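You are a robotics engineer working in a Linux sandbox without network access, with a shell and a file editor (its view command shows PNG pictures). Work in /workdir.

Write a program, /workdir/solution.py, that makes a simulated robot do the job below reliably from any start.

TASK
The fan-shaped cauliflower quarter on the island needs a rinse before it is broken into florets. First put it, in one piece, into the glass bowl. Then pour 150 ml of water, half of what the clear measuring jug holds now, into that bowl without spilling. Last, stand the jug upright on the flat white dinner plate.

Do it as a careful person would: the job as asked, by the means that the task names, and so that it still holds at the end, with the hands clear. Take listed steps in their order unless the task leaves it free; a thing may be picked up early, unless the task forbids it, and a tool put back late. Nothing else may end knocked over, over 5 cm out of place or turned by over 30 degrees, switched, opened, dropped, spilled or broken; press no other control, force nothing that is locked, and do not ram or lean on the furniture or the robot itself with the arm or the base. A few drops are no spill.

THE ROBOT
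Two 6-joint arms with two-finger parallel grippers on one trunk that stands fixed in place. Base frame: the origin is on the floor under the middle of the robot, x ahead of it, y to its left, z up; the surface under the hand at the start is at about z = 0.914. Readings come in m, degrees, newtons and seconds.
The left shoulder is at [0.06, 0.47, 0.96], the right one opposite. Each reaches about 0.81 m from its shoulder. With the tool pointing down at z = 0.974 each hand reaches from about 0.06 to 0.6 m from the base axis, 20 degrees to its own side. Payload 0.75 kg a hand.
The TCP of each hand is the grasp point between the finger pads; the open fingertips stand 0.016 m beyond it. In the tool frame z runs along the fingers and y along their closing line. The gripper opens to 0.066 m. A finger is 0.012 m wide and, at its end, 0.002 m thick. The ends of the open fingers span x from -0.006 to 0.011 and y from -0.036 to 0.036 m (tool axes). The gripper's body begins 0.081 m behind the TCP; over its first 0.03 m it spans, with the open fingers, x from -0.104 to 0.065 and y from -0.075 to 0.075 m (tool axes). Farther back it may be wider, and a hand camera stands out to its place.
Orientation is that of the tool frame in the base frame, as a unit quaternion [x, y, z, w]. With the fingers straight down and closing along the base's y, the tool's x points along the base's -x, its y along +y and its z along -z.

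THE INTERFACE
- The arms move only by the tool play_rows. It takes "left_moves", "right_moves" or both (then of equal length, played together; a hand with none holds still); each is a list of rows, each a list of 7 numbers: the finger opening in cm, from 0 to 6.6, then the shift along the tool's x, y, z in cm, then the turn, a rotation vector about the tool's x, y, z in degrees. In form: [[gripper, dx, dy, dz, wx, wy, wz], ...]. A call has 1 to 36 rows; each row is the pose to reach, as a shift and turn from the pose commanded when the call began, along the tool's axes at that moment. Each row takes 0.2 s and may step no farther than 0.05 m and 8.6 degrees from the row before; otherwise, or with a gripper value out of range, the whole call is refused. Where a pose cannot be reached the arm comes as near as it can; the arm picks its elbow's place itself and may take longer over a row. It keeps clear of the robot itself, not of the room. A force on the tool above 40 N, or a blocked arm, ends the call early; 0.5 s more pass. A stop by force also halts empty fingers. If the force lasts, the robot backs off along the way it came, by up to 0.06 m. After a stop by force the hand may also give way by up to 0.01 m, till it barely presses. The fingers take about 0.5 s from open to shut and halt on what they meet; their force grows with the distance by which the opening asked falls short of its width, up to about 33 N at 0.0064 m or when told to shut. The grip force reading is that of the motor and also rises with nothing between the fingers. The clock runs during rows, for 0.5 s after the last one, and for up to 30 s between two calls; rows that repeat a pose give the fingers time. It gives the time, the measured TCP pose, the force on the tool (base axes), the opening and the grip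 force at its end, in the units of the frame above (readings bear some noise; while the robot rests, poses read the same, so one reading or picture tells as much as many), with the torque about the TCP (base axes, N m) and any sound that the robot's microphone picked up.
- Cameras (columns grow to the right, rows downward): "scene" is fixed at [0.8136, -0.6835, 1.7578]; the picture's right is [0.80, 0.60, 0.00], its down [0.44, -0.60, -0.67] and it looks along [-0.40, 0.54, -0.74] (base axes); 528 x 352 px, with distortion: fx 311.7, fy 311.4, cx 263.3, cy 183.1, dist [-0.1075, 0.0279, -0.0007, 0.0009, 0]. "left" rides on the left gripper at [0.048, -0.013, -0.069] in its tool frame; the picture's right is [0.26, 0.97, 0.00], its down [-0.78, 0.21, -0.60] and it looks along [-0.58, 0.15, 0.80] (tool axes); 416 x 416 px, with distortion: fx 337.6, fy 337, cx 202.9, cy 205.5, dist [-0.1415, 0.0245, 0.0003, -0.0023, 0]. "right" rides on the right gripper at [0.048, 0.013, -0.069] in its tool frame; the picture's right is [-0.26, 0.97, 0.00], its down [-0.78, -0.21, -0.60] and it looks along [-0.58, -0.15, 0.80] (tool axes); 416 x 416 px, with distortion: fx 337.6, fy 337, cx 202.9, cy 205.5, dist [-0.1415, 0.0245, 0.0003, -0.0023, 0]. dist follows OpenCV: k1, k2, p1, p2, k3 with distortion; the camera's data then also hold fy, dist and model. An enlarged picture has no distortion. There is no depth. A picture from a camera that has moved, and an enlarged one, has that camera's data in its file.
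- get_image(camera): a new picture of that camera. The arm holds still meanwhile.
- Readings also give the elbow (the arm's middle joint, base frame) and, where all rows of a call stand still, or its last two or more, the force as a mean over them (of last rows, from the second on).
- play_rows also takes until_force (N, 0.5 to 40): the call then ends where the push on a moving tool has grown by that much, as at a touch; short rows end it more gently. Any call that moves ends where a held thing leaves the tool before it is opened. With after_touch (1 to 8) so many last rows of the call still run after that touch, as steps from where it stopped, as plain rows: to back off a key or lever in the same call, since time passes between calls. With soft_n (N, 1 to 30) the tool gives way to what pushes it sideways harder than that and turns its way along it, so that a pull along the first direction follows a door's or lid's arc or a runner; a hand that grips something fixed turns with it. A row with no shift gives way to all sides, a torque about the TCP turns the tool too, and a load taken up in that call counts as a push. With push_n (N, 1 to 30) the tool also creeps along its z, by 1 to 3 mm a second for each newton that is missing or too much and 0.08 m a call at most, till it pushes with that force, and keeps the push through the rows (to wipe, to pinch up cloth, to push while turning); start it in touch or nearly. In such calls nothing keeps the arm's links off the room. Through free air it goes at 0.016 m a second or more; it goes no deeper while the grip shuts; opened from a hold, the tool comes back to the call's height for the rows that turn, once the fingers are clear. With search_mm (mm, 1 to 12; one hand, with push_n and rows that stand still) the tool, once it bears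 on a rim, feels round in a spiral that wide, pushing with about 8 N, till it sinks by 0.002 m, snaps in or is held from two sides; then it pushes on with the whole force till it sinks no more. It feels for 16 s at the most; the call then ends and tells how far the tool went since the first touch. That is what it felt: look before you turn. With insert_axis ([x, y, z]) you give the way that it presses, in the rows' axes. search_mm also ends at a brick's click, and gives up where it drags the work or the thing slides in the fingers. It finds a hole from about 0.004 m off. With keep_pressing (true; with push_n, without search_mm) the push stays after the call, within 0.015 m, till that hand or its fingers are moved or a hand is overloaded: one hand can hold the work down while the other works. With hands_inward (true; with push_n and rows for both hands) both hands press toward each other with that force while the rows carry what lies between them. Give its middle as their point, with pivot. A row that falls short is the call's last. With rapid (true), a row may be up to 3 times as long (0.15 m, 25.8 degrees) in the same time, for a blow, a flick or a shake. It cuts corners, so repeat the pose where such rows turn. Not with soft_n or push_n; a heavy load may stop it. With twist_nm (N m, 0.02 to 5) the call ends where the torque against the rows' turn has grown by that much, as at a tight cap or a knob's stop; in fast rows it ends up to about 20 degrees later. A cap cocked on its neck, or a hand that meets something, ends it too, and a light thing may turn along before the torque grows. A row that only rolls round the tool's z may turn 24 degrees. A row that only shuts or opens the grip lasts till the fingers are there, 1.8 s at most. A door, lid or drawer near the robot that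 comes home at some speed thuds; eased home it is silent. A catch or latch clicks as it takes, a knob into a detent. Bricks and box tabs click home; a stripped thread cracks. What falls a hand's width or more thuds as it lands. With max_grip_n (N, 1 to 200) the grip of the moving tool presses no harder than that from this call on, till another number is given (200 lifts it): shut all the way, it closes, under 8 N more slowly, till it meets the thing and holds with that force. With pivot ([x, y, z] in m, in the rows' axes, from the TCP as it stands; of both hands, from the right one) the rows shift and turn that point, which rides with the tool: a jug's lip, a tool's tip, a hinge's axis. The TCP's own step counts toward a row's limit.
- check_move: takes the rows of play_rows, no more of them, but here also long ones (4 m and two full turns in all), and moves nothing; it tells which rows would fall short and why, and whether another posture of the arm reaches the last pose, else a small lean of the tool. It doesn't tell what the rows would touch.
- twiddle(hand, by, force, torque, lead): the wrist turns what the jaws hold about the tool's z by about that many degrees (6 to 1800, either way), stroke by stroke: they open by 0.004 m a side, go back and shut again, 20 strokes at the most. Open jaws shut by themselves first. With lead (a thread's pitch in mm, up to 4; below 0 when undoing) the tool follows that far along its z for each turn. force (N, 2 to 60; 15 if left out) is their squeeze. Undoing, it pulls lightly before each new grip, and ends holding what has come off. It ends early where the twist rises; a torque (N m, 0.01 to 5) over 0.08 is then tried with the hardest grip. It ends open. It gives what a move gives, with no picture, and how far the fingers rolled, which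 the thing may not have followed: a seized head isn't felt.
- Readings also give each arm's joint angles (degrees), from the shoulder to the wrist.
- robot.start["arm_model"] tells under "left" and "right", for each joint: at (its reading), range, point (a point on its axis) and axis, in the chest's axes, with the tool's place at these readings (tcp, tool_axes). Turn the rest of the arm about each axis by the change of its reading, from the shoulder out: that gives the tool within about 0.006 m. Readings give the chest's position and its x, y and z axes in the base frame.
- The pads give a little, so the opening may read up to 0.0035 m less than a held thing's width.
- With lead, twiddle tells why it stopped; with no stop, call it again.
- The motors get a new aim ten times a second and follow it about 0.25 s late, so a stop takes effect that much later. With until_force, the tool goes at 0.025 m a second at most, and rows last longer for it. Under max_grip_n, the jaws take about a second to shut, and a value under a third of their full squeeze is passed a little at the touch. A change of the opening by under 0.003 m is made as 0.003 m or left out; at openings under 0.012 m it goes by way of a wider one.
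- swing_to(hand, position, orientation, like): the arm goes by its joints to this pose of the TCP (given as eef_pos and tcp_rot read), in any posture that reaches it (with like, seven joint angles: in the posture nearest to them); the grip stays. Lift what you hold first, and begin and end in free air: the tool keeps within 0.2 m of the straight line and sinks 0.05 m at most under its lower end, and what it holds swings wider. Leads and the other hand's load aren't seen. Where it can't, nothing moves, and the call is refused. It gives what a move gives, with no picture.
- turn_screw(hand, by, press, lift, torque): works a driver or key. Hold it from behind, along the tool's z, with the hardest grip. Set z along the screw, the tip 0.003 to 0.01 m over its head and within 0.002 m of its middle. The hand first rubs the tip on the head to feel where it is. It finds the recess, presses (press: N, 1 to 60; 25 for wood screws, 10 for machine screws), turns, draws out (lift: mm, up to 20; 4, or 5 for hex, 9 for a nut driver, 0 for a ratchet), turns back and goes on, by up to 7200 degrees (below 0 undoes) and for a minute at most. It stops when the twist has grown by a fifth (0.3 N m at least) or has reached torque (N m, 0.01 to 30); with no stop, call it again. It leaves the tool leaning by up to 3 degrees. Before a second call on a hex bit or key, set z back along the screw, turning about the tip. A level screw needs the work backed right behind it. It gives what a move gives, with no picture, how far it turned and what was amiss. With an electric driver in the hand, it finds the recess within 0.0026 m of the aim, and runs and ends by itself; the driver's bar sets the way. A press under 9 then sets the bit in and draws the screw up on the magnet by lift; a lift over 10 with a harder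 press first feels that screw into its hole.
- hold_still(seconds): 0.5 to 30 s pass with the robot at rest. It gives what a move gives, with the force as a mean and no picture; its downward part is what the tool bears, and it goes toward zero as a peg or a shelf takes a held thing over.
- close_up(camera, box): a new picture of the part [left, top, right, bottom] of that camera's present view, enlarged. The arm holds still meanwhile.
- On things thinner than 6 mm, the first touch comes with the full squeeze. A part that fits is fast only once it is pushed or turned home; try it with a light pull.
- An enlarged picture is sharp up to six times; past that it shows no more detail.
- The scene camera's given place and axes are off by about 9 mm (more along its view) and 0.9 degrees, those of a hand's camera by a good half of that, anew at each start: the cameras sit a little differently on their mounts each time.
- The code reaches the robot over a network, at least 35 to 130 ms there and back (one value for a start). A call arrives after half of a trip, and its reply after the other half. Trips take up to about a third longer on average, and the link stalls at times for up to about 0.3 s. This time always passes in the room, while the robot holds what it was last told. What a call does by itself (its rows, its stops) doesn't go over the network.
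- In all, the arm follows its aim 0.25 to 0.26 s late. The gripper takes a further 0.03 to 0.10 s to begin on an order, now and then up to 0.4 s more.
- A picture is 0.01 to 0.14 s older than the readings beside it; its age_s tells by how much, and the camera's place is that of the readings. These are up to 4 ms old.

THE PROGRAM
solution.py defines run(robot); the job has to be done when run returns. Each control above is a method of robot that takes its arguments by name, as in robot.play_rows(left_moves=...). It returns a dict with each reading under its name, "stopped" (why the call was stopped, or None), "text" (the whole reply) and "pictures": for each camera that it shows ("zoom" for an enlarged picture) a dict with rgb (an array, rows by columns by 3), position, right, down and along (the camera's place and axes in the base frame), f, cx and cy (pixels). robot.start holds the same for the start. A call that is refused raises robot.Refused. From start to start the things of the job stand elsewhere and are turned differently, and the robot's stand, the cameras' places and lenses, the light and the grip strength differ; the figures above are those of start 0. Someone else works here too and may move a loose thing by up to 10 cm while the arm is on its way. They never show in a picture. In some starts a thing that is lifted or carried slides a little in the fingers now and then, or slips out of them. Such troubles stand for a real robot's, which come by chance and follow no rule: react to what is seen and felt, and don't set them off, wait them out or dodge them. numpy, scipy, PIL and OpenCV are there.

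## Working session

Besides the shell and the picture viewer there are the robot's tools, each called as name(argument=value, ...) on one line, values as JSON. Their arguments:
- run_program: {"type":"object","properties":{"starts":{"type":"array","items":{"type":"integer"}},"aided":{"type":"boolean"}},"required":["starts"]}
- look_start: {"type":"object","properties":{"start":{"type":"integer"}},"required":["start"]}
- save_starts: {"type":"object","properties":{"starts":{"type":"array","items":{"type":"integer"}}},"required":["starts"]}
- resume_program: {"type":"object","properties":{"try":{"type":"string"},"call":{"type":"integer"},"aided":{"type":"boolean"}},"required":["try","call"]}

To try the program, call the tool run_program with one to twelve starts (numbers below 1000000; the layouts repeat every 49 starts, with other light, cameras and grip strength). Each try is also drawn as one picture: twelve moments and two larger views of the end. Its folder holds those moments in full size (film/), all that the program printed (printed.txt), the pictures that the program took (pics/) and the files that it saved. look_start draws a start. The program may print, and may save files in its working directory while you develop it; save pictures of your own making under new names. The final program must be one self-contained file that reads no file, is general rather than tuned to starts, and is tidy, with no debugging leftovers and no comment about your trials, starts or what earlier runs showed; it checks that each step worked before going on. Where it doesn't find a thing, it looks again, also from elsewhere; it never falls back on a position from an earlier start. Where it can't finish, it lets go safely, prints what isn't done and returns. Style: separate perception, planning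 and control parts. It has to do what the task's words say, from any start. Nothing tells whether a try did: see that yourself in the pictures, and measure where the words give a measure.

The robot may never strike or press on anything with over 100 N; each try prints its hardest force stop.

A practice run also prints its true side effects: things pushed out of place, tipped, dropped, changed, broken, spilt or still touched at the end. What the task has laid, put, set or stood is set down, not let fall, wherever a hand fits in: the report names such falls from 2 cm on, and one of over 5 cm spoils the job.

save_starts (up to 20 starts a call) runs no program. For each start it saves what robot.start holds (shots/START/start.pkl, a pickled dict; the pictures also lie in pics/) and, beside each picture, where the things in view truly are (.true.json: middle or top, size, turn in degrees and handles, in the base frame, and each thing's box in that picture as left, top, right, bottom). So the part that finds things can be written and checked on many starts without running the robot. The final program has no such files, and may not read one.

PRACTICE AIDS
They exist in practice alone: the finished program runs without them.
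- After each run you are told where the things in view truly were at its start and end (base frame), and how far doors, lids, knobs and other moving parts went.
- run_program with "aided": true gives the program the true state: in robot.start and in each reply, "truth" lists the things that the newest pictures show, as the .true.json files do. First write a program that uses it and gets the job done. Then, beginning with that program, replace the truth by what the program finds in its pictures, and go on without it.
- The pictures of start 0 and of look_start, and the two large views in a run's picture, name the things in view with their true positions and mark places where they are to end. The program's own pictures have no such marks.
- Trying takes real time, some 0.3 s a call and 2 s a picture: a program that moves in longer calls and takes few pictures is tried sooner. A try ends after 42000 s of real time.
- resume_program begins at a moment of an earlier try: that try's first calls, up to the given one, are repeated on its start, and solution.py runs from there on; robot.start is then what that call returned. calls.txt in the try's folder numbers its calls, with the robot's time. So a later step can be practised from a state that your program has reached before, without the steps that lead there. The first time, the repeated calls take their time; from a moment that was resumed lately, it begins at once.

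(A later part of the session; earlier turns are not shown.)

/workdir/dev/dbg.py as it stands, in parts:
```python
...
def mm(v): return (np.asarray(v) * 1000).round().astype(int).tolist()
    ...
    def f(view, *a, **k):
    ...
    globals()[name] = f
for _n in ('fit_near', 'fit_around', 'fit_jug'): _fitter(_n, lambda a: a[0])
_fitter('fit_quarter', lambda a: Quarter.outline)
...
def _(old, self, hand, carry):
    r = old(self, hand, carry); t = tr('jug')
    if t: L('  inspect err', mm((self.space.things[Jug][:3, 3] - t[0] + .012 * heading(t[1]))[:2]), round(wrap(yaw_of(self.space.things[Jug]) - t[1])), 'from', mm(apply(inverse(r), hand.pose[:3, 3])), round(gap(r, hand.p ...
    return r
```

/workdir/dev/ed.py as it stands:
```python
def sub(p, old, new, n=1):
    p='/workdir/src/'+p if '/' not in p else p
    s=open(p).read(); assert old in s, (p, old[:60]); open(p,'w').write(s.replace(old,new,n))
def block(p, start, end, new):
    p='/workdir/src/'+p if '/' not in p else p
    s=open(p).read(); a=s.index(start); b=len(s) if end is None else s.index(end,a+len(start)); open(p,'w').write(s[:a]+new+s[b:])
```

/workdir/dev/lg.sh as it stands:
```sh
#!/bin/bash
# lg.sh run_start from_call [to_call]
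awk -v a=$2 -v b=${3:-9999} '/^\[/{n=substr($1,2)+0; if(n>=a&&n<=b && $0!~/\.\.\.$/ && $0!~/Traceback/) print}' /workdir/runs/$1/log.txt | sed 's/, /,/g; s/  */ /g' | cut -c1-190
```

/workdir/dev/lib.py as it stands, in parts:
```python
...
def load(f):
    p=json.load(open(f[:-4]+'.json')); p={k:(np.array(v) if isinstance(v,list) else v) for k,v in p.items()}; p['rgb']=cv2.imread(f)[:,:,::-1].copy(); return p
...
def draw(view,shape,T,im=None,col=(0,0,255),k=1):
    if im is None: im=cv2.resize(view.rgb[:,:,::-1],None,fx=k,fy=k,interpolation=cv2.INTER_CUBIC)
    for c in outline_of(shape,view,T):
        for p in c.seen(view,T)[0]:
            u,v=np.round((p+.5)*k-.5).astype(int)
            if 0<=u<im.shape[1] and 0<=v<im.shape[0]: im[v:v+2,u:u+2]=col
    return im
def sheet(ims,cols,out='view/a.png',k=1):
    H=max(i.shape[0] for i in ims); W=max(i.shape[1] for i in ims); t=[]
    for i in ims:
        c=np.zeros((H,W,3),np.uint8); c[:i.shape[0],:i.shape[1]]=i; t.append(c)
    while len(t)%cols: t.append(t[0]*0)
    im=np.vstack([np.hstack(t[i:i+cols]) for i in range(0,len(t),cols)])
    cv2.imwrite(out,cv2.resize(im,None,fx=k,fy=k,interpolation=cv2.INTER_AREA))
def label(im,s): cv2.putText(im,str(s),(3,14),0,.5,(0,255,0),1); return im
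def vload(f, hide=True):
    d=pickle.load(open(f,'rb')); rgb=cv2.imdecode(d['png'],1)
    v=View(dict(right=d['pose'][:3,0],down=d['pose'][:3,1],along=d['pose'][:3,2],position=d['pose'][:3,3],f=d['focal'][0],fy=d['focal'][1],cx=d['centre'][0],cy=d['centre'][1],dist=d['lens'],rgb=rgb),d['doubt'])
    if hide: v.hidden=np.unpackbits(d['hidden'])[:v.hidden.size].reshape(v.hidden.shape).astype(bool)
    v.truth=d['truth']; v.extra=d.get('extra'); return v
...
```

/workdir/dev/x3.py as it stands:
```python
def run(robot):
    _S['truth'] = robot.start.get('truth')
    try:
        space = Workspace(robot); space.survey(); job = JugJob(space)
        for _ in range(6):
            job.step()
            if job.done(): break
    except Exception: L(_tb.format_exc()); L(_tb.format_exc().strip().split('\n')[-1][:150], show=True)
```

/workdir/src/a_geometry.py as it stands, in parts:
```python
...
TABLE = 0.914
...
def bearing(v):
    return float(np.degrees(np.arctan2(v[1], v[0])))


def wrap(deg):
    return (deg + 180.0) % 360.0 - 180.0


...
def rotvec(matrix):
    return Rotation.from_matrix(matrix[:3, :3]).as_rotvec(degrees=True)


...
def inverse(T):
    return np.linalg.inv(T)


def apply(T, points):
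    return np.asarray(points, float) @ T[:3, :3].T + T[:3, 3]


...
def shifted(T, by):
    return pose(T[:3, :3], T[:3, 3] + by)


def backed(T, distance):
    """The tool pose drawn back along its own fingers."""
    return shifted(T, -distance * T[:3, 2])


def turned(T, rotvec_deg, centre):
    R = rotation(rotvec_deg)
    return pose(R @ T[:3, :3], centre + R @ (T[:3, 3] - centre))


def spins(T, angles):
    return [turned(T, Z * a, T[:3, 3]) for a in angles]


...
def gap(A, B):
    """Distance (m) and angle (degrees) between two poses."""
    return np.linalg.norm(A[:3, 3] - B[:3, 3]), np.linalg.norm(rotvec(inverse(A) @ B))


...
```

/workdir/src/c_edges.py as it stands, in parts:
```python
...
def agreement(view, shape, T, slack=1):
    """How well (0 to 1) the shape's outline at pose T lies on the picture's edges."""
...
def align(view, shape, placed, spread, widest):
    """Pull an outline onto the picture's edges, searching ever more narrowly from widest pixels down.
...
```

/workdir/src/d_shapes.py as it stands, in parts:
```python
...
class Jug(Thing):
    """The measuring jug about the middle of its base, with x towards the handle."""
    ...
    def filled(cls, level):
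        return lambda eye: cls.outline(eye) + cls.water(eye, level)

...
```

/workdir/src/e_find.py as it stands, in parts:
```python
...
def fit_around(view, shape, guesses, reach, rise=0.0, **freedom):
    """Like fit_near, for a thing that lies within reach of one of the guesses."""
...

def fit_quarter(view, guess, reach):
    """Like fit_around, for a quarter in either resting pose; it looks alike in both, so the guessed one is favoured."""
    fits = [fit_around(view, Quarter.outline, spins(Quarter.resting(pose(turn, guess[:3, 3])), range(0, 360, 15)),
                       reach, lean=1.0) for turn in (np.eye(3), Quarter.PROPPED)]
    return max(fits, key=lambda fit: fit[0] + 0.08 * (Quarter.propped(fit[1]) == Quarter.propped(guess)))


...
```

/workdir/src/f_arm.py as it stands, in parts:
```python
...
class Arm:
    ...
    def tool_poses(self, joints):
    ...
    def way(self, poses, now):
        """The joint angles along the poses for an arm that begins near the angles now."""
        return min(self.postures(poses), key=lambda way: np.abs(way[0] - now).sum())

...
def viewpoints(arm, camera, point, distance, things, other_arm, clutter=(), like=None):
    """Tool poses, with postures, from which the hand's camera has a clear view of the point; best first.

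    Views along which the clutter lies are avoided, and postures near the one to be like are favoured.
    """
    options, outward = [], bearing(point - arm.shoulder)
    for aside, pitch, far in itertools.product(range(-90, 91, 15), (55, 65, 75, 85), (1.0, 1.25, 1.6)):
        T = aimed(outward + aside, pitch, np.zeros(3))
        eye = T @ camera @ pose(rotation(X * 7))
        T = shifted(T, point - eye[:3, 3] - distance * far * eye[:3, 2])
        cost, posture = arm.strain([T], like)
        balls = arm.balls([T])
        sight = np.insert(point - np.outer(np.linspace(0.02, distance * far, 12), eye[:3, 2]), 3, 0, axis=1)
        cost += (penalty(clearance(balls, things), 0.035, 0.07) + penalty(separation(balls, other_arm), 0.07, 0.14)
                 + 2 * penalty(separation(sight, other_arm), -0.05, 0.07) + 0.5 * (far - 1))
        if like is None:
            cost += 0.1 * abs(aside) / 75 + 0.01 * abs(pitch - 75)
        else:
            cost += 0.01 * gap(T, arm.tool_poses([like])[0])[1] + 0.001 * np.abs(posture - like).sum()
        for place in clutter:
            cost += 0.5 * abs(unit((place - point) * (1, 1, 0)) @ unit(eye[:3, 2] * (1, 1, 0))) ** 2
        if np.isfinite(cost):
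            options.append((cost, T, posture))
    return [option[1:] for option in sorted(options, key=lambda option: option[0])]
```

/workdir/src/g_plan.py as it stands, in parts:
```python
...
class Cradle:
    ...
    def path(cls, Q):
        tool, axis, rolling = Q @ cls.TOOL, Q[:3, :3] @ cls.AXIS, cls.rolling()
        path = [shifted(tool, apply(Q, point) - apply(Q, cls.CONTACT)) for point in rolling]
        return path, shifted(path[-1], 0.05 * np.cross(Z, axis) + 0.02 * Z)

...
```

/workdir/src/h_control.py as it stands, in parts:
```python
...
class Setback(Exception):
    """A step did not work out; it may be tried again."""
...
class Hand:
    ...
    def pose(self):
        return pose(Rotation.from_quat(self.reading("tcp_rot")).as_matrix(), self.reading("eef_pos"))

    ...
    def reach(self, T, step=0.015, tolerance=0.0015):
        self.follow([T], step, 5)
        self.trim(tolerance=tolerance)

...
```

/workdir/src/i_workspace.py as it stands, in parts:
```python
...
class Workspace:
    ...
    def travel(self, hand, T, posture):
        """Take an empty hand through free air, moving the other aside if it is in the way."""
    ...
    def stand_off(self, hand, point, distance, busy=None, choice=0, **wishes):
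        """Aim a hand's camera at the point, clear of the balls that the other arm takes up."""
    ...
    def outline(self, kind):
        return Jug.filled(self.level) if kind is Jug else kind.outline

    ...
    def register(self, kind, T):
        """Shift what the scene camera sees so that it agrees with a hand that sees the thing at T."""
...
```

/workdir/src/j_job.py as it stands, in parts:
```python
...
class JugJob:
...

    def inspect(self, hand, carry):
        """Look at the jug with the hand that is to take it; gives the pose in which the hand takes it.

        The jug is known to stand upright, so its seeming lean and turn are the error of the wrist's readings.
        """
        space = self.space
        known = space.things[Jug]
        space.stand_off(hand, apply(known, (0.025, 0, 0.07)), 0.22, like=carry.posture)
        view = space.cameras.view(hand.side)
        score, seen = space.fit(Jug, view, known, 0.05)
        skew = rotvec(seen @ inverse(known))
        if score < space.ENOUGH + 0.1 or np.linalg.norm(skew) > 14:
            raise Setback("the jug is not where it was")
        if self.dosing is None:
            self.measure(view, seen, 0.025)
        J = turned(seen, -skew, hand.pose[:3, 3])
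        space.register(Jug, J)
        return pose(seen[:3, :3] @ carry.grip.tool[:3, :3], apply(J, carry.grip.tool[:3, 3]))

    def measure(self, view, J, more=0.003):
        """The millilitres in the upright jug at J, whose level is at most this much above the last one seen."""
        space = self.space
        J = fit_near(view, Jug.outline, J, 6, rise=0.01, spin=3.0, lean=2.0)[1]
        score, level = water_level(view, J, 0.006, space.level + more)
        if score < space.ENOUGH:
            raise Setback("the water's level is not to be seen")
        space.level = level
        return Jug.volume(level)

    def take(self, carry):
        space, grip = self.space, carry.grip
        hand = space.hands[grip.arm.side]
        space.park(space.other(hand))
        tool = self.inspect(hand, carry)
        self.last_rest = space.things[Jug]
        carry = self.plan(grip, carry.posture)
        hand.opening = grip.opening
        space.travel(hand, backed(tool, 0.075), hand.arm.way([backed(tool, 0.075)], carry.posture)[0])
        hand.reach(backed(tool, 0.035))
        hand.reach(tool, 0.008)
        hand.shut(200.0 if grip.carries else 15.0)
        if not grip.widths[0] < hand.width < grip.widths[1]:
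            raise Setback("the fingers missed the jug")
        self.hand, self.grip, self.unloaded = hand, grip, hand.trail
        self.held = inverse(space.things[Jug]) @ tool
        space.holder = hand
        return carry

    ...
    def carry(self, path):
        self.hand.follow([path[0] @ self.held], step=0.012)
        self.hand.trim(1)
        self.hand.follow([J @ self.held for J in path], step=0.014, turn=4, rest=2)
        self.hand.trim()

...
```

View /workdir/view/a.png

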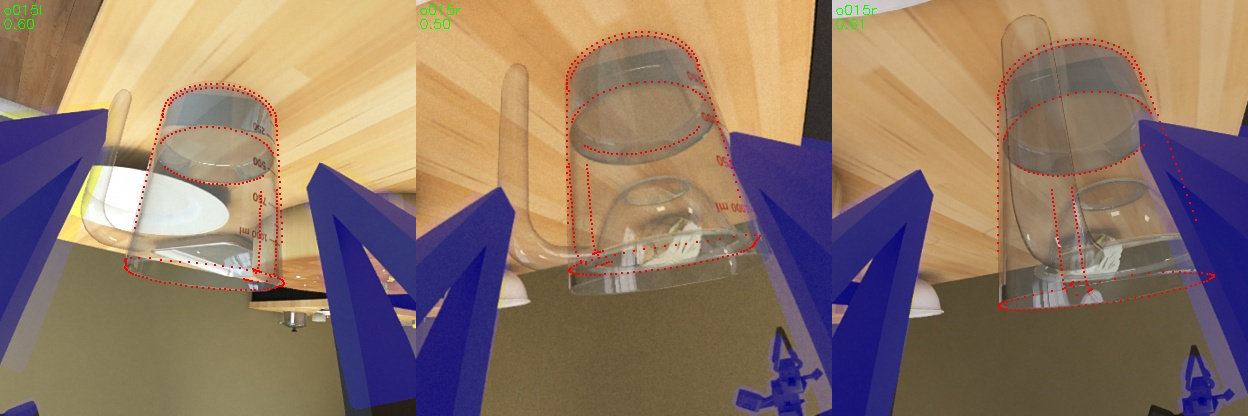

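```bash
cd /workdir; cat > /tmp/e.py <<'EOF'
exec(open('/workdir/dev/ed.py').read())
sub('f_arm.py', '''        if like is None:
            cost += 0.1 * abs(aside) / 75 + 0.01 * abs(pitch - 75)
        else:
            cost += 0.01 * gap(T, arm.tool_poses([like])[0])[1] + 0.001 * np.abs(posture - like).sum()
''', '''        cost += 0.02 * abs(pitch - 75) + (0.1 * abs(aside) / 75 if like is None else
                                          0.01 * abs(wrap(outward + aside - bearing(arm.tool_poses([like])[0][:3, 2]))))
''')
sub('f_arm.py', "(55, 65, 75, 85)", "(65, 75, 85)")
block('j_job.py', '    def inspect(', '    def measure(', '''    def inspect(self, hand, carry):
        """Look at the jug with the hand that is to take it; gives its pose as that hand has to take it.

        The jug is known to stand upright, so its seeming lean and turn are the error of the wrist's readings.
        """
        space = self.space
        known = space.things[Jug]
        space.stand_off(hand, apply(known, (0.03, 0, 0.08)), 0.26, like=carry.posture)
        view = space.cameras.view(hand.side)
        score, seen = fit_around(view, space.outline(Jug), spins(known, (0, -6, 6)), 0.05, spin=4.0)
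        if score < space.SURE:
            raise Setback("the jug is not where it was")
        if self.dosing is None:
            self.measure(view, seen, 0.025)
        J, place = turned(seen, rotvec(known @ inverse(seen)), hand.pose[:3, 3]), carry.grip.tool[:3, 3]
        space.register(Jug, J)
        return shifted(seen, apply(J, place) - apply(seen, place))

''')
sub('j_job.py', '''        tool = self.inspect(hand, carry)
''', '''        J = self.inspect(hand, carry)
''')
sub('j_job.py', '''        hand.opening = grip.opening
        space.travel(hand, backed(tool, 0.075), hand.arm.way([backed(tool, 0.075)], carry.posture)[0])
''', '''        ready = backed(J @ grip.tool, 0.075)
        space.travel(hand, ready, hand.arm.way([ready], carry.posture)[0])
        hand.reach(backed(ready, -0.01), tolerance=0.004)
        tool = nudge(space.cameras.view(hand.side), space.outline(Jug), J, 0.012)[1] @ grip.tool
        hand.opening = grip.opening
''')
sub('e_find.py', '''def fit_quarter(''', '''def nudge(view, shape, T, reach):
    """The agreement and pose of a thing of which little is seen, and which is expected well within reach of T."""
    def fit(start):
        U = align(view, shape, lambda x: turned(shifted(T, start + x[:3]), x[3:], T[:3, 3] + Z * 0.1),
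                  [reach / 3] * 3 + [1.0] * 3, 6)
        return agreement(view, shape, U) - 0.08 * (np.linalg.norm((U - T)[:3, 3]) / reach) ** 2, U

    starts = itertools.product(np.array([0, -0.55, 0.55]) * reach, repeat=3)
    return max((fit(np.array(start)) for start in starts), key=lambda f: f[0])


def fit_quarter(''')
sub('/workdir/dev/dbg.py', "'fit_around', 'fit_jug')", "'fit_around', 'fit_jug', 'nudge')")
sub('/workdir/dev/dbg.py', "mm(apply(inverse(r), hand.pose[:3, 3])), round(gap(r, hand.pose)[1]), t)", "mm(apply(inverse(r @ carry.grip.tool), hand.pose[:3, 3])), round(gap(r @ carry.grip.tool, hand.pose)[1]), t)")
EOF
python3 /tmp/e.py; dev/mkd.sh dev/x3.py
```

```text
(no output)
```

run_program(starts=[22,3,4], aided=true)

```text
start 22: the program ran to its end; ended at 160 s after 104 calls; force stops 0; side effects: jug tipped; spilled 49 ml or g; jug is still touched; something was spilt; picture: runs/027_start22/film.png
truly, at the start (base frame, m): cored cauliflower quarter middle [0.556, 0.381, 0.976], turned -90.0 degrees; glass bowl middle [0.509, 0.215, 0.961], turned -90.0 degrees; measuring jug middle [0.427, -0.035, 0.986], turned 170.0 degrees; dinner plate middle [0.46, -0.27, 0.926], turned -90.0 degrees; cauliflower leaf middle [0.519, 0.335, 0.943], turned -90.0 degrees; cauliflower floret middle [0.537, 0.347, 0.954], turned -90.0 degrees; cauliflower floret middle [0.519, 0.366, 0.943], turned -90.0 degrees; cauliflower floret middle [0.515, 0.406, 0.947], turned -90.0 degrees; cauliflower floret middle [0.53, 0.431, 0.968], turned -90.0 degrees; cauliflower floret middle [0.585, 0.363, 0.968], turned -90.0 degrees; cauliflower floret middle [0.575, 0.379, 0.942], turned -90.0 degrees
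truly, at the end (base frame, m): cored cauliflower quarter middle [0.556, 0.381, 0.976], turned -90.0 degrees; glass bowl middle [0.509, 0.215, 0.961], turned -90.0 degrees; measuring jug middle [0.285, 0.046, 0.985], turned -139.0 degrees; dinner plate middle [0.46, -0.27, 0.926], turned -90.0 degrees; cauliflower leaf middle [0.519, 0.335, 0.943], turned -90.0 degrees
[46] dose read None left 283 goal 133 next 60.3
[62] dose read 60.2 left 194 goal 133 next 62.8
[79] dose read 62.0 left 270 goal 133 next 64.7
[104] step SETBACK the water's level is not to be seen
[104] <run_path>.Setback: the water's level is not to be seen

start 3: the program ran to its end; ended at 315 s after 177 calls; force stops 0; side effects: jug is still touched; picture: runs/027_start3/film.png
truly, at the start (base frame, m): cored cauliflower quarter middle [0.456, 0.281, 0.976], turned -90.0 degrees; glass bowl middle [0.409, 0.115, 0.961], turned -90.0 degrees; measuring jug middle [0.354, -0.115, 0.986], turned -64.0 degrees; dinner plate middle [0.36, -0.37, 0.926], turned -90.0 degrees; cauliflower floret middle [0.43, 0.331, 0.968], turned -90.0 degrees; cauliflower floret middle [0.415, 0.306, 0.947], turned -90.0 degrees; cauliflower floret middle [0.419, 0.266, 0.943], turned -90.0 degrees; cauliflower floret middle [0.437, 0.247, 0.954], turned -90.0 degrees; cauliflower floret middle [0.475, 0.279, 0.942], turned -90.0 degrees; cauliflower floret middle [0.485, 0.263, 0.968], turned -90.0 degrees
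truly, at the end (base frame, m): cored cauliflower quarter middle [0.456, 0.281, 0.976], turned -90.0 degrees; glass bowl middle [0.409, 0.115, 0.961], turned -90.0 degrees; measuring jug middle [0.213, -0.014, 1.054], turned -148.0 degrees; dinner plate middle [0.36, -0.37, 0.926], turned -90.0 degrees; cauliflower leaf middle [0.419, 0.235, 0.943], turned -90.0 degrees; cauliflower floret middle [0.437, 0.247, 0.954], turned -90.0 degrees
[67] dose read None left 281 goal 131 next 60.4
[83] dose read 60.0 left 261 goal 131 next 64.6
[99] dose read 63.8 left 233 goal 131 next 67.6
[114] dose read 66.9 left 214 goal 131 next 70.2
[129] dose read 69.4 left 227 goal 131 next 71.3
[143] dose read 70.3 left 197 goal 131 next 73.1
[158] dose read 72.0 left 194 goal 131 next 73.2
[177] step SETBACK the water's level is not to be seen
[177] <run_path>.Setback: the water's level is not to be seen

start 4: the program ran to its end; ended at 81 s after 51 calls; force stops 0; side effects: jug tipped; spilled 295 ml or g; jug is still touched; jug was dropped, not set down; something was spilt; picture: runs/027_start4/film.png
truly, at the start (base frame, m): cored cauliflower quarter middle [0.456, 0.281, 0.976], turned -90.0 degrees; glass bowl middle [0.369, 0.095, 0.961], turned 97.0 degrees; measuring jug middle [0.356, -0.133, 0.986], turned -92.0 degrees; dinner plate middle [0.36, -0.37, 0.926], turned -90.0 degrees; cauliflower floret middle [0.43, 0.331, 0.968], turned -90.0 degrees; cauliflower floret middle [0.415, 0.306, 0.947], turned -90.0 degrees; cauliflower floret middle [0.419, 0.266, 0.943], turned -90.0 degrees; cauliflower floret middle [0.437, 0.247, 0.954], turned -90.0 degrees; cauliflower floret middle [0.485, 0.263, 0.968], turned -90.0 degrees
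truly, at the end (base frame, m): cored cauliflower quarter middle [0.456, 0.281, 0.976], turned -90.0 degrees; glass bowl middle [0.369, 0.095, 0.961], turned 97.0 degrees; measuring jug middle [0.105, -0.047, 0.882], turned -125.0 degrees; dinner plate middle [0.36, -0.37, 0.926], turned -90.0 degrees; cauliflower crumb middle [0.654, -0.327, 0.994], turned -90.0 degrees
[51] STOP stopped in row 16 (left hand): the held thing left the tool; the commanded pose is now the measured one
[51] step SETBACK stopped in row 16 (left hand): the held thing left the tool; the commanded pose is now the measured one
[51] <run_path>.Halt: stopped in row 16 (left hand): the held thing left the tool; the commanded pose is now the measured one
```

```bash
cd /workdir; dev/lg.sh 027_start22 12 | grep -v 'File' | grep -v 'Bowl 0' | cut -c1-170; dev/lg.sh 027_start4 12 | grep -v 'File' | grep -v 'Bowl 0\|Plate 0' | cut -c1-170
```

```text
[12] fit 012s Jug 0.70 [0.451,-0.037,0.916] yaw 168 tilt 0.2 d [0,0,2] [-0.2,-0.1,0.1]
[12] plan left handle 225 [0.376,0.06,0.966] yaw -135 tilt 0.0 h 0.07
[15] fit 015l Jug 0.53 [0.434,-0.049,0.924] yaw 171 tilt 2.7 d [-18,-12,10] [-1.7,2.1,2.8]
[15] fit 015l Jug 0.58 [0.437,-0.057,0.916] yaw 174 tilt 3.1 d [3,-9,-9] [1.1,1.0,3.3]
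[15] level 015l 0.48 41.0 mm 300 ml
[16] fit 016s Jug 0.70 [0.451,-0.037,0.915] yaw 168 tilt 0.3 d [-1,1,1] [-0.2,-0.2,-0.0]
[16] inspect err [-6,-8] -2 from [-11,44,-148] 38 ([0.427,-0.035,0.986],170.0,0,0.914)
[16] plan left handle 225 [0.358,0.051,0.966] yaw -135 tilt 0.0 h 0.07
[19] fit 019l Jug 0.19 [0.438,-0.045,0.927] yaw 171 tilt 3.3 d [7,-1,8] [-1.2,-0.6,-0.4]
[22] take ok t=32 w=0.0086 g=32.6 err=[1,-1,1] F=8 q=[46.0,19.0,92.0,73.0,44.0,-91.0] ([0.417,-0.033,0.987],174.0,1,0.913)
[23] lift ok t=35 w=0.0086 g=32.8 err=[0,1,0] F=14 q=[48.0,13.0,85.0,60.0,45.0,-79.0] ([0.417,-0.028,1.07],175.0,4,0.991)
[29] carry ok t=45 w=0.0086 g=33.2 err=[-2,1,-4] F=3 q=[78.0,8.0,96.0,-64.0,43.0,76.0] ([0.327,0.046,1.064],-127.0,1,0.991)
[34] fit 034r Jug 0.59 [0.339,0.043,0.991] yaw -126 tilt 0.3 d [-12,-9,33] [0.6,-2.1,8.0]
[34] REL 034r 0.59 err [5,1,0] yaw 1 tilt 0.3/1 injug [1.3,1.7,8.0]
[36] fit 036s Jug 0.45 [0.275,0.112,0.905] yaw -138 tilt 9.4 d [-76,60,-53] [-5.5,-9.3,-4.0]
[36] REL 036s 0.45 err [-69,79,-87] yaw -11 tilt 9.4/1 injug [10.4,2.7,-4.2]
[36] level 036s 0.33 33.5 mm 242 ml
[37] fit 034r Jug 0.66 [0.34,0.049,0.989] yaw -128 tilt 1.0 d [1,6,-2] [0.7,-0.3,-1.9]
[37] level 034r 0.58 39.3 mm 287 ml
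[37] line_up ok t=53 w=0.0086 g=33.1 err=[1,1,0] F=20 q=[73.0,3.0,106.0,-68.0,28.0,77.0] ([0.345,0.057,1.036],-136.0,1,0.961)
[40] fit 040r Jug 0.55 [0.359,0.061,0.961] yaw -124 tilt 1.6 d [-7,-11,25] [1.2,1.0,10.6]
[40] REL 040r 0.55 err [9,5,-3] yaw 12 tilt 1.6/1 injug [-1.5,0.2,10.6]
[42] fit 042s Jug 0.51 [0.344,0.067,0.957] yaw -137 tilt 0.9 d [-22,-4,21] [0.7,0.5,-2.1]
[42] REL 042s 0.51 err [-8,14,-7] yaw -1 tilt 0.9/1 injug [-0.9,0.1,-2.1]
[42] level 042s 0.32 17.9 mm 120 ml
[46] fit 040r Jug 0.63 [0.358,0.061,0.961] yaw -124 tilt 1.9 d [0,0,0] [0.0,0.3,-0.0]
[46] level 040r 0.66 38.8 mm 283 ml
[46] line_up ok t=60 w=0.0086 g=32.9 err=[0,-1,1] F=6 q=[70.0,-1.0,112.0,-66.0,15.0,69.0] ([0.338,0.05,1.039],-147.0,0,0.966)
[46] dose read None left 283 goal 133 next 60.3
[50] still ([0.417,0.136,1.09],-152.0,59,0.973)
[54] tilt ok t=86 w=0.0062 g=33.0 err=[1,2,-3] F=13 q=[70.0,-1.0,112.0,-64.0,16.0,67.0] 60.15356030021872 ([0.335,0.062,1.04],-146.0,13,0.952)
[57] fit 057r Jug 0.38 [0.343,0.069,0.968] yaw -126 tilt 5.6 d [-7,-10,30] [2.0,4.5,8.7]
[59] fit 059s Jug 0.50 [0.316,0.096,0.943] yaw -140 tilt 8.2 d [-35,16,5] [6.2,4.1,-4.9]
[59] REL 059s 0.50 err [-23,31,-27] yaw 6 tilt 8.2/13 injug [-7.2,1.6,-4.9]
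[61] fit 061s Jug 0.52 [0.321,0.09,0.951] yaw -144 tilt 9.3 d [-30,11,13] [7.1,4.7,-8.5]
[61] REL 061s 0.52 err [-18,24,-19] yaw 2 tilt 9.3/13 injug [-8.3,1.8,-8.5]
[61] level 061s 0.34 27.7 mm 196 ml
[62] fit 059s Jug 0.66 [0.316,0.095,0.946] yaw -141 tilt 9.4 d [0,-1,3] [0.8,1.0,-1.3]
[62] level 059s 0.37 27.4 mm 194 ml
[62] line_up ok t=92 w=0.0062 g=32.7 err=[1,1,-1] F=14 q=[68.0,6.0,103.0,-88.0,18.0,91.0] ([0.37,0.028,1.063],-142.0,5,0.983)
[62] dose read 60.2 left 194 goal 133 next 62.8
[68] still ([0.454,0.114,1.119],-144.0,59,1.008)
[70] tilt ok t=118 w=0.0055 g=33.1 err=[0,-1,0] F=14 q=[69.0,6.0,103.0,-88.0,18.0,92.0] 61.9948843866039 ([0.366,0.03,1.066],-142.0,9,0.982)
[73] fit 073r Jug 0.44 [0.373,0.04,0.995] yaw -128 tilt 10.4 d [-17,-2,32] [8.7,5.6,7.0]
[73] REL 073r 0.44 err [8,3,-1] yaw 14 tilt 10.4/9 injug [-10.1,2.2,7.0]
[75] fit 075s Jug 0.46 [0.342,0.067,0.955] yaw -132 tilt 1.8 d [-48,25,-8] [1.2,1.2,2.9]
[75] REL 075s 0.46 err [-30,39,-39] yaw 10 tilt 1.8/9 injug [-1.7,-0.0,2.9]
[75] level 075s 0.43 30.5 mm 218 ml
[79] fit 073r Jug 0.63 [0.375,0.041,0.994] yaw -129 tilt 10.2 d [2,1,-1] [0.0,-0.4,-0.4]
[79] level 073r 0.69 37.0 mm 270 ml
[79] line_up ok t=127 w=0.0055 g=32.6 err=[1,0,0] F=14 q=[68.0,0.0,123.0,-153.0,27.0,156.0] ([0.336,0.055,1.037],-150.0,1,0.963)
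[79] dose read 62.0 left 270 goal 133 next 64.7
[85] still ([0.342,0.068,1.082],-150.0,11,0.995)
[89] tilt ok t=147 w=0.007 g=33.0 err=[27,5,-152] F=5 q=[73.0,24.0,123.0,-137.0,53.0,105.0] 12.95311725761987 ([0.33,0.063,0.976],-150.0,65,0.854)
[92] fit 092r Jug 0.29 [0.368,0.187,0.9] yaw -127 tilt 59.8 d [-45,45,-10] [10.8,0.7,8.7]
[94] fit 094s Jug 0.22 [0.471,0.121,0.896] yaw -114 tilt 44.0 d [58,-20,-14] [-18.4,-5.8,-2.1]
[98] fit 098r Jug 0.43 [0.452,0.104,0.903] yaw -128 tilt 57.5 d [39,-38,-7] [3.9,-4.9,-4.5]
[98] REL 098r 0.43 err [73,7,-45] yaw 21 tilt 57.5/64 injug [4.6,5.9,-2.0]
[100] fit 100s Jug 0.22 [0.475,0.113,0.902] yaw -112 tilt 43.2 d [62,-29,-8] [-19.5,-5.7,-1.1]
[100] REL 100s 0.22 err [98,30,-29] yaw 37 tilt 43.2/64 injug [10.9,-11.6,12.7]
[100] level 100s 0.01 33.1 mm 238 ml
[104] fit 098r Jug 0.55 [0.453,0.104,0.903] yaw -128 tilt 58.0 d [1,0,0] [0.3,-0.4,-0.3]
[104] level 098r 0.05 5.9 mm 27 ml
[104] line_up SETBACK the water's level is not to be seen
[104] step SETBACK the water's level is not to be seen
[104] <run_path>.Setback: the water's level is not to be seen
[12] fit 012s Jug 0.71 [0.392,-0.104,0.909] yaw -92 tilt 1.3 d [0,0,-5] [-0.1,-1.3,0.0]
[12] plan right rim None [0.392,-0.104,0.914] yaw -167 tilt 0.0 h 0.0
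[15] fit 015r Jug 0.56 [0.36,-0.1,0.921] yaw -97 tilt 3.1 d [-32,4,7] [3.0,0.9,-5.3]
[15] fit 015r Jug 0.64 [0.361,-0.098,0.921] yaw -97 tilt 3.5 d [1,2,-1] [0.4,-0.1,-0.2]
[15] level 015r 0.51 40.6 mm 298 ml
[16] fit 016s Jug 0.65 [0.393,-0.103,0.908] yaw -92 tilt 1.3 d [1,0,-6] [-0.3,-1.2,-0.2]
[16] inspect err [-6,12] 0 from [33,18,-142] 33 ([0.356,-0.133,0.986],-92.0,0,0.914)
[16] plan right rim None [0.351,-0.109,0.914] yaw -167 tilt 0.0 h 0.0
[19] fit 019r Jug 0.21 [0.361,-0.101,0.923] yaw -97 tilt 2.7 d [10,-3,6] [-0.4,-0.4,-0.1]
[23] take ok t=33 w=0.0058 g=15.5 err=[0,2,1] F=8 q=[34.0,3.0,100.0,39.0,43.0,-54.0] ([0.358,-0.122,0.987],-102.0,0,0.914)
[29] let_go ok t=49 ([0.344,-0.135,0.986],-177.0,0,0.914)
[29] turn ok t=49 ([0.344,-0.135,0.986],-177.0,0,0.914)
[29] step ok t=49 ([0.344,-0.135,0.986],-177.0,0,0.914)
[29] done ok t=49 False ([0.344,-0.135,0.986],-177.0,0,0.914)
[32] fit 032s Jug 0.64 [0.351,-0.127,0.913] yaw -176 tilt 1.2 d [0,-18,-1] [0.5,-1.1,-9.5]
[32] plan left handle 210 [0.171,-0.008,0.966] yaw -150 tilt 0.0 h 0.07
[35] fit 035l Jug 0.61 [0.363,-0.145,0.917] yaw -175 tilt 2.1 d [11,-18,3] [0.0,-2.1,1.0]
[35] fit 035l Jug 0.67 [0.362,-0.149,0.916] yaw -176 tilt 2.0 d [0,-4,-1] [-0.7,0.2,-1.0]
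[35] level 035l 0.47 40.6 mm 298 ml
[36] fit 036s Jug 0.62 [0.35,-0.127,0.914] yaw -178 tilt 1.1 d [-1,0,0] [0.4,-1.1,-2.2]
[36] inspect err [-3,-12] 1 from [-5,58,-169] 35 ([0.344,-0.135,0.986],-177.0,0,0.914)
[36] plan left handle 210 [0.174,-0.026,0.966] yaw -150 tilt 0.0 h 0.07
[39] fit 039l Jug 0.30 [0.364,-0.141,0.922] yaw -176 tilt 1.3 d [7,3,4] [-0.3,0.8,-0.6]
[45] take ok t=70 w=0.0083 g=26.4 err=[-1,-1,-1] F=8 q=[69.0,27.0,79.0,34.0,16.0,-39.0] ([0.347,-0.136,0.989],-179.0,3,0.912)
[49] lift ok t=76 w=0.0102 g=25.9 err=[0,0,-2] F=23 q=[70.0,24.0,69.0,10.0,26.0,-20.0] ([0.348,-0.138,1.052],-166.0,2,0.977)
[51] STOP stopped in row 16 (left hand): the held thing left the tool; the commanded pose is now the measured one
[51] carry SETBACK stopped in row 16 (left hand): the held thing left the tool; the commanded pose is now the measured one
[51] step SETBACK stopped in row 16 (left hand): the held thing left the tool; the commanded pose is now the measured one
[51] <run_path>.Halt: stopped in row 16 (left hand): the held thing left the tool; the commanded pose is now the measured one
```

View /workdir/runs/027_start22/film.png

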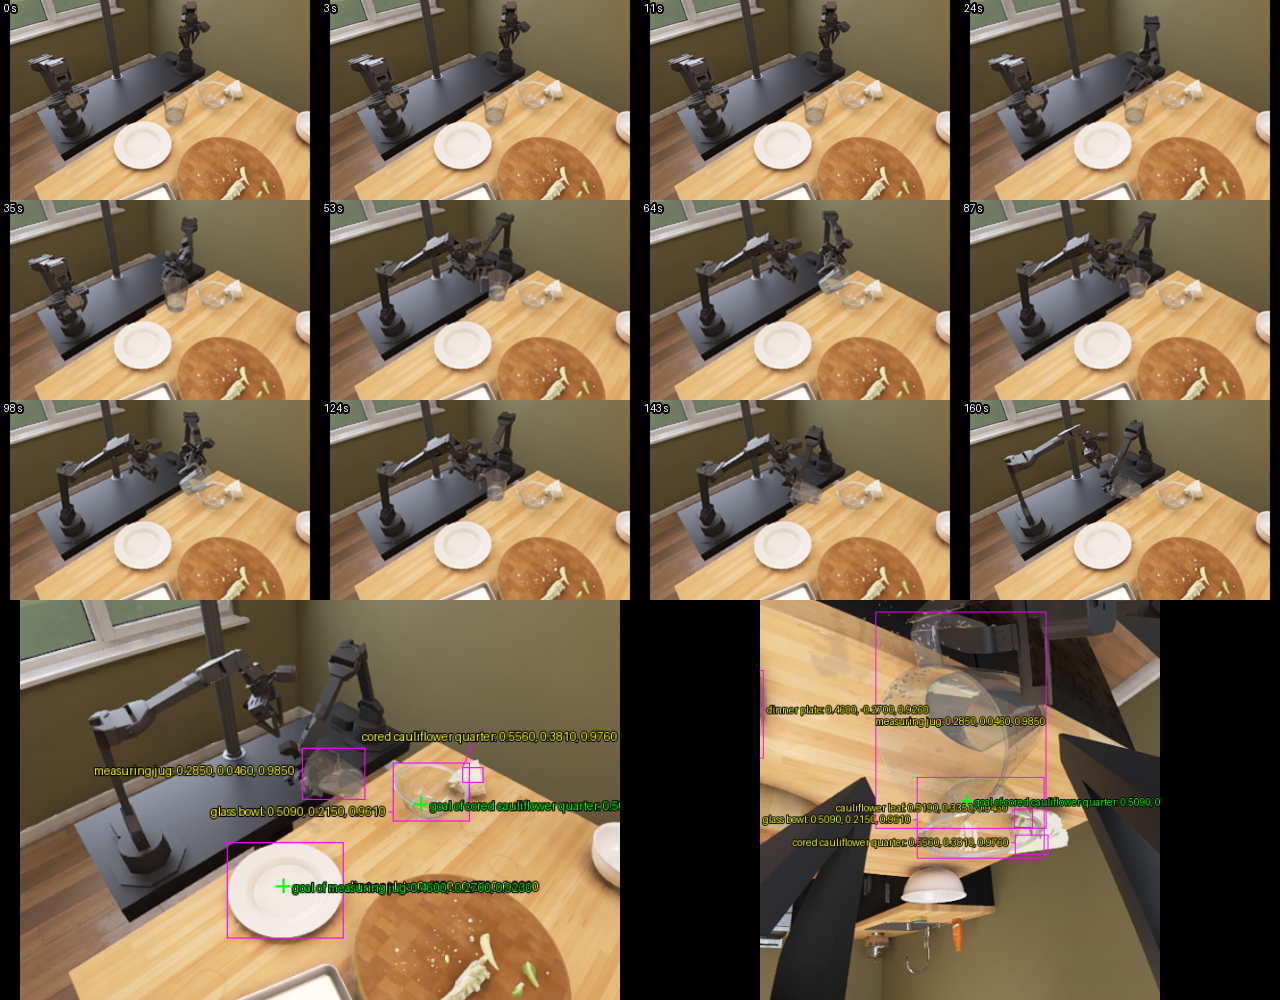

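```bash
cd /workdir; dev/lg.sh 027_start3 12 | grep  'take\|inspect\|tilt ok\|still\|019r\|lift\|turn ok\|level.*r \|REL.*r ' | cut -c1-150; cat > /tmp/a.py <<'EOF'
exec(open('/workdir/dev/lib.py').read())
ims=[]
import os
for run in ('027_start22','027_start4','027_start3'):
    for f in sorted(glob.glob(f'runs/{run}/f*.pkl')):
        n,g,r=pickle.load(open(f,'rb'))
        if n=='nudge':
            v=vload(f'runs/{run}/v{os.path.basename(f)[1:5]}.pkl'); sh=Jug.filled(.041)
            im=draw(v,sh,g,col=(255,0,0),k=1.5); ims.append(label(draw(v,sh,r[1],im,k=1.5),f[5:]))
sheet(ims,3)
EOF
python3 /tmp/a.py
```

```text
[15] level 015r 0.42 42.0 mm 310 ml
[16] inspect err [10,-2] 1 from [19,100,-135] 33 ([0.354,-0.115,0.986],-64.0,0,0.914)
[19] fit 019r Jug 0.14 [0.354,-0.11,0.911] yaw -57 tilt 0.8 d [1,1,1] [-1.2,-1.0,-0.1]
[23] take ok t=33 w=0.0049 g=16.9 err=[-2,3,2] F=9 q=[34.0,7.0,94.0,40.0,51.0,-63.0] ([0.36,-0.118,0.988],-62.0,2,0.911)
[30] turn ok t=53 ([0.332,-0.103,0.986],-163.0,0,0.914)
[37] inspect err [-1,-7] -2 from [-18,63,-147] 34 ([0.332,-0.103,0.986],-163.0,0,0.914)
[46] take ok t=75 w=0.0091 g=26.6 err=[0,-1,1] F=6 q=[73.0,23.0,85.0,-27.0,15.0,34.0] ([0.336,-0.101,0.987],-163.0,1,0.914)
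[49] lift ok t=80 w=0.0084 g=27.2 err=[0,1,-1] F=26 q=[75.0,20.0,75.0,-24.0,29.0,25.0] ([0.329,-0.085,1.07],-153.0,5,0.991)
[58] REL 058r 0.47 err [2,-6,1] yaw -9 tilt 3.1/5 injug [-0.8,3.1,2.2]
[60] REL 060s 0.43 err [-61,65,-75] yaw -4 tilt 3.0/5 injug [2.8,1.3,7.3]
[61] level 058r 0.38 38.4 mm 280 ml
[64] REL 064r 0.47 err [2,0,-4] yaw -7 tilt 2.7/5 injug [-1.9,1.0,2.1]
[66] REL 066s 0.49 err [-13,16,-12] yaw 1 tilt 5.5/5 injug [-5.1,-2.8,9.3]
[67] level 064r 0.38 38.6 mm 281 ml
[71] still ([0.303,0.061,1.106],-140.0,61,0.988)
[75] tilt ok t=123 w=0.0063 g=27.1 err=[0,0,-1] F=18 q=[91.0,5.0,102.0,-63.0,36.0,79.0] 60.008762495522085 ([0.212,0.009,1.044],-145.0,9,0.962)
[78] REL 078r 0.46 err [4,-3,1] yaw -5 tilt 2.1/9 injug [-1.6,-1.3,0.0]
[80] REL 080s 0.49 err [-14,17,-15] yaw 2 tilt 8.5/9 injug [-8.2,-1.1,6.8]
[83] level 078r 0.35 35.9 mm 261 ml
[88] still ([0.303,0.063,1.099],-137.0,65,0.981)
[92] tilt ok t=156 w=0.0063 g=27.1 err=[0,0,1] F=3 q=[91.0,5.0,103.0,-66.0,36.0,83.0] 63.832129410149925 ([0.209,0.008,1.035],-145.0,9,0.952)
[95] REL 095r 0.46 err [4,19,-22] yaw -6 tilt 7.2/9 injug [-5.8,-4.3,-1.0]
[97] REL 097s 0.53 err [-12,15,-15] yaw 1 tilt 8.5/9 injug [-8.5,-0.9,6.1]
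[99] level 095r 0.37 32.3 mm 233 ml
[103] still ([0.305,0.042,1.127],-134.0,65,1.009)
[107] tilt ok t=188 w=0.0063 g=27.1 err=[0,0,-1] F=4 q=[93.0,9.0,98.0,-75.0,40.0,87.0] 66.85833871849361 ([0.207,-0.013,1.057],-143.0,7,0.975)
[110] REL 110r 0.45 err [6,14,-18] yaw -5 tilt 3.5/7 injug [-3.2,-1.3,2.3]
[112] REL 112s 0.50 err [-16,18,-16] yaw 1 tilt 6.8/7 injug [-6.5,1.6,8.4]
[114] level 110r 0.38 30.2 mm 214 ml
[118] still ([0.31,0.047,1.126],-139.0,66,1.011)
[120] tilt ok t=217 w=0.0063 g=27.0 err=[-1,-1,0] F=14 q=[93.0,8.0,103.0,-85.0,38.0,95.0] 69.36208956617499 ([0.207,-0.011,1.055],-146.0,7,0.971)
[123] REL 123r 0.46 err [5,19,-22] yaw -3 tilt 2.9/7 injug [-2.9,-0.1,1.0]
[125] REL 125s 0.52 err [-16,18,-15] yaw 1 tilt 7.2/7 injug [-6.7,2.6,5.8]
[129] level 123r 0.35 31.6 mm 227 ml
[133] still ([0.309,0.045,1.131],-138.0,67,1.017)
[137] tilt ok t=248 w=0.0063 g=27.1 err=[-2,1,-2] F=18 q=[93.0,8.0,102.0,-83.0,38.0,94.0] 70.25785160799072 ([0.206,-0.011,1.055],-146.0,8,0.972)
[140] REL 140r 0.46 err [5,13,-20] yaw -3 tilt 3.4/8 injug [-2.4,-0.8,0.8]
[142] REL 142s 0.51 err [-14,15,-13] yaw 1 tilt 7.8/8 injug [-6.9,2.7,5.3]
[143] level 140r 0.34 28.0 mm 197 ml
[147] still ([0.31,0.054,1.128],-139.0,68,1.015)
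[149] tilt ok t=275 w=0.0056 g=27.2 err=[0,0,0] F=17 q=[93.0,7.0,103.0,-84.0,38.0,95.0] 71.99641125798237 ([0.207,-0.007,1.057],-146.0,8,0.972)
[152] REL 152r 0.49 err [5,17,-21] yaw -2 tilt 2.4/8 injug [-2.1,1.1,2.0]
[154] REL 154s 0.44 err [-29,31,-56] yaw 0 tilt 10.5/8 injug [-10.3,1.9,4.6]
[158] level 152r 0.36 27.4 mm 194 ml
[164] still ([0.313,0.057,1.133],-138.0,69,1.019)
[168] tilt ok t=309 w=0.0046 g=26.9 err=[2,1,5] F=11 q=[93.0,7.0,102.0,-84.0,38.0,94.0] 72.5816264607835 ([0.205,-0.003,1.069],-145.0,11,0.981)
[171] REL 171r 0.47 err [4,19,-22] yaw -2 tilt 5.3/11 injug [-5.8,0.2,3.2]
[173] REL 173s 0.44 err [-28,28,-31] yaw 2 tilt 8.6/11 injug [-7.6,4.5,6.6]
[177] level 171r 0.26 26.8 mm 188 ml
```

View /workdir/view/a.png

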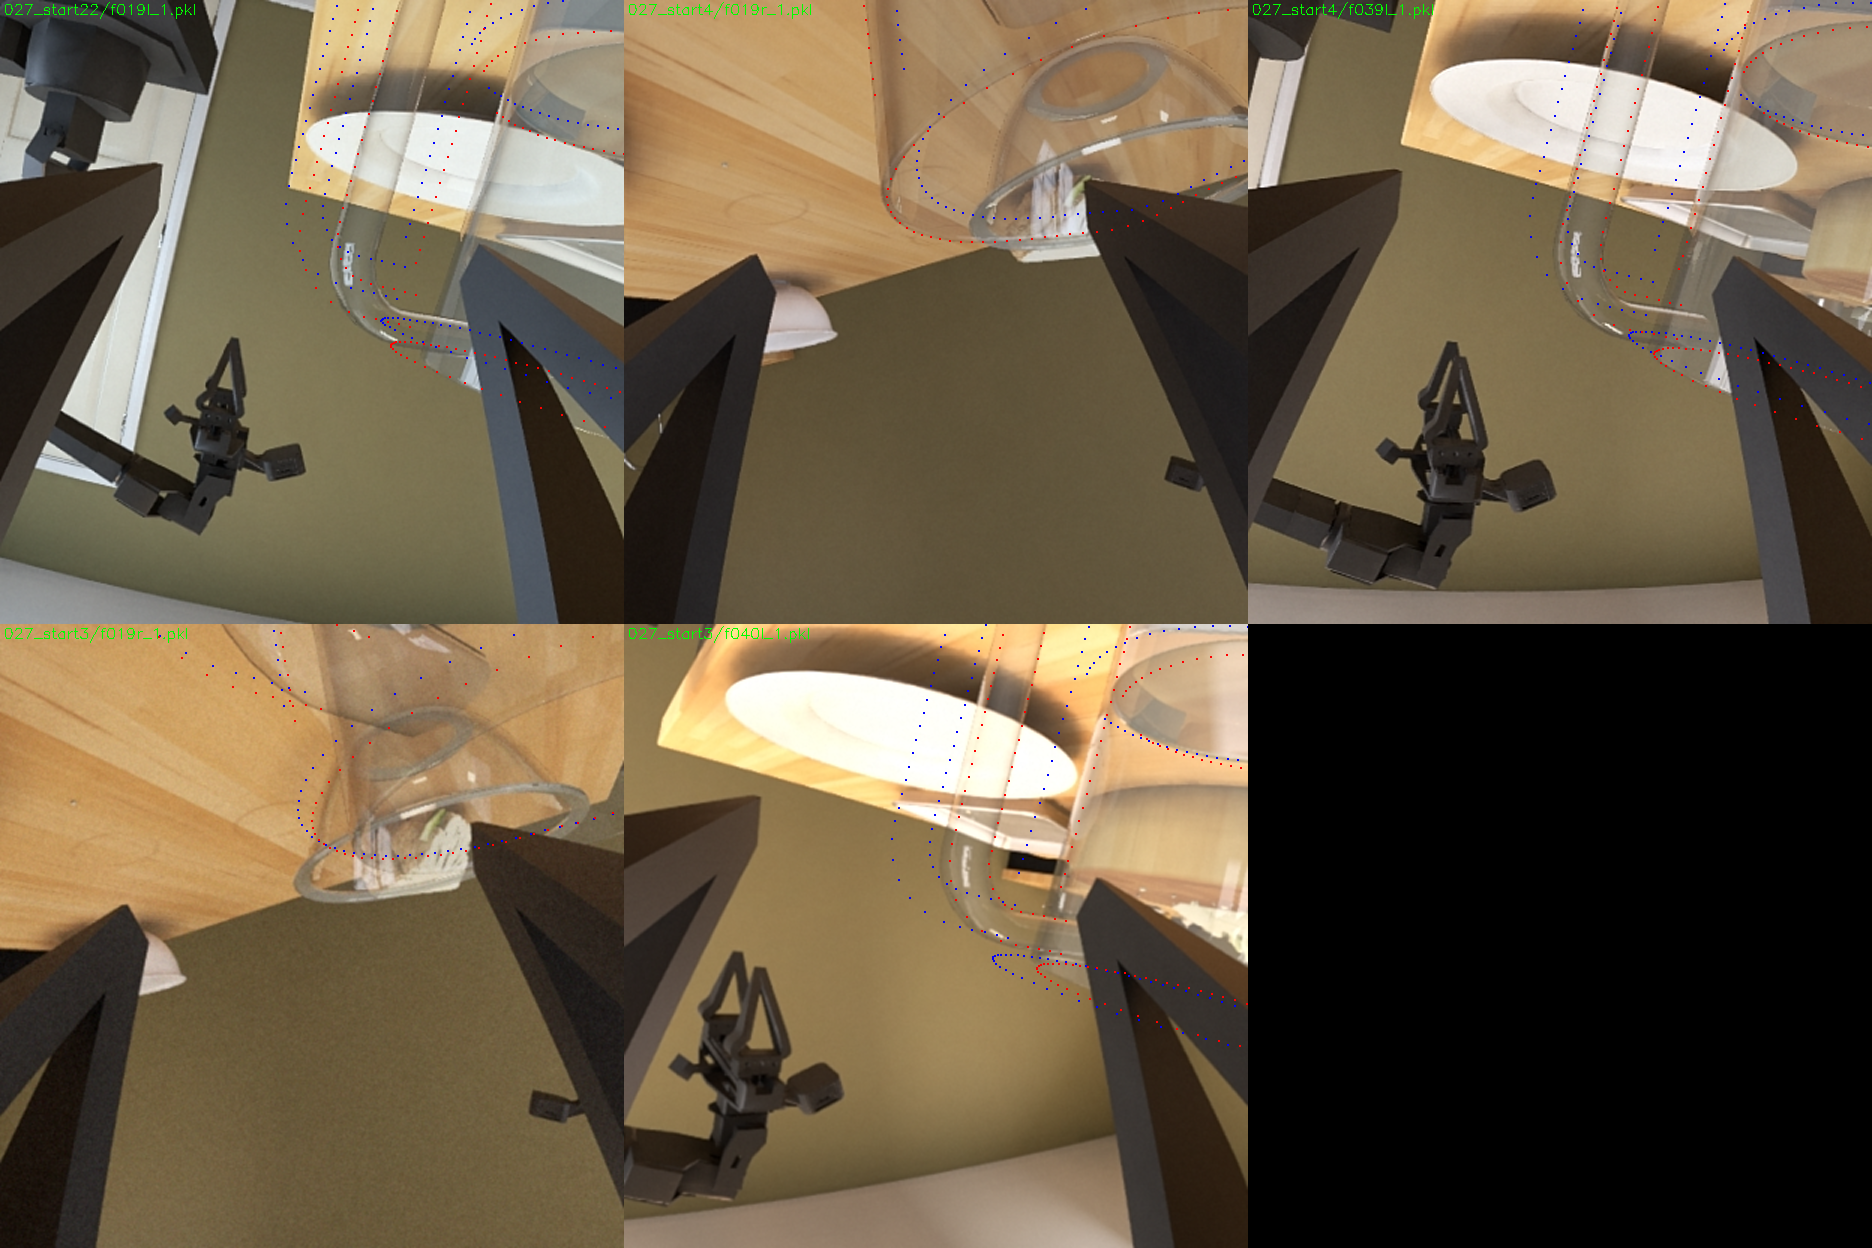

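```bash
cd /workdir
cat > dev/near.py <<'EOF'
import os
def near_set():
    out=[]
    for f in sorted(glob.glob('/workdir/runs/0[2-9]*/f???[lr]_1.pkl')):
        n,g,r=pickle.load(open(f,'rb'))
        vf=f'{os.path.dirname(f)}/v{os.path.basename(f)[1:5]}.pkl'; d=pickle.load(open(vf,'rb'))
        if not d.get('extra'): continue
        tool=d['extra']['left' if f[-7]=='l' else 'right'][0]
        p=apply(inverse(tool),apply(g,(Jug.HANDLE,0,.094)))
        if abs(g[2,3]-TABLE)<.03 and np.hypot(p[0],p[1])<.02 and .03<p[2]<.09: out.append((f.split('/')[-2].replace('start','')+'/'+os.path.basename(f)[1:5],vload(vf),g,r[1],tool))
    return out
EOF
cat > /tmp/a.py <<'EOF'
exec(open('/workdir/dev/lib.py').read()); exec(open('/workdir/dev/near.py').read())
S=near_set(); print(len(S)); sh=Jug.filled(.041)
sheet([label(draw(v,sh,r),n) for n,v,g,r,t in S],5,k=.9)
EOF
python3 /tmp/a.py
```

```text
29
```

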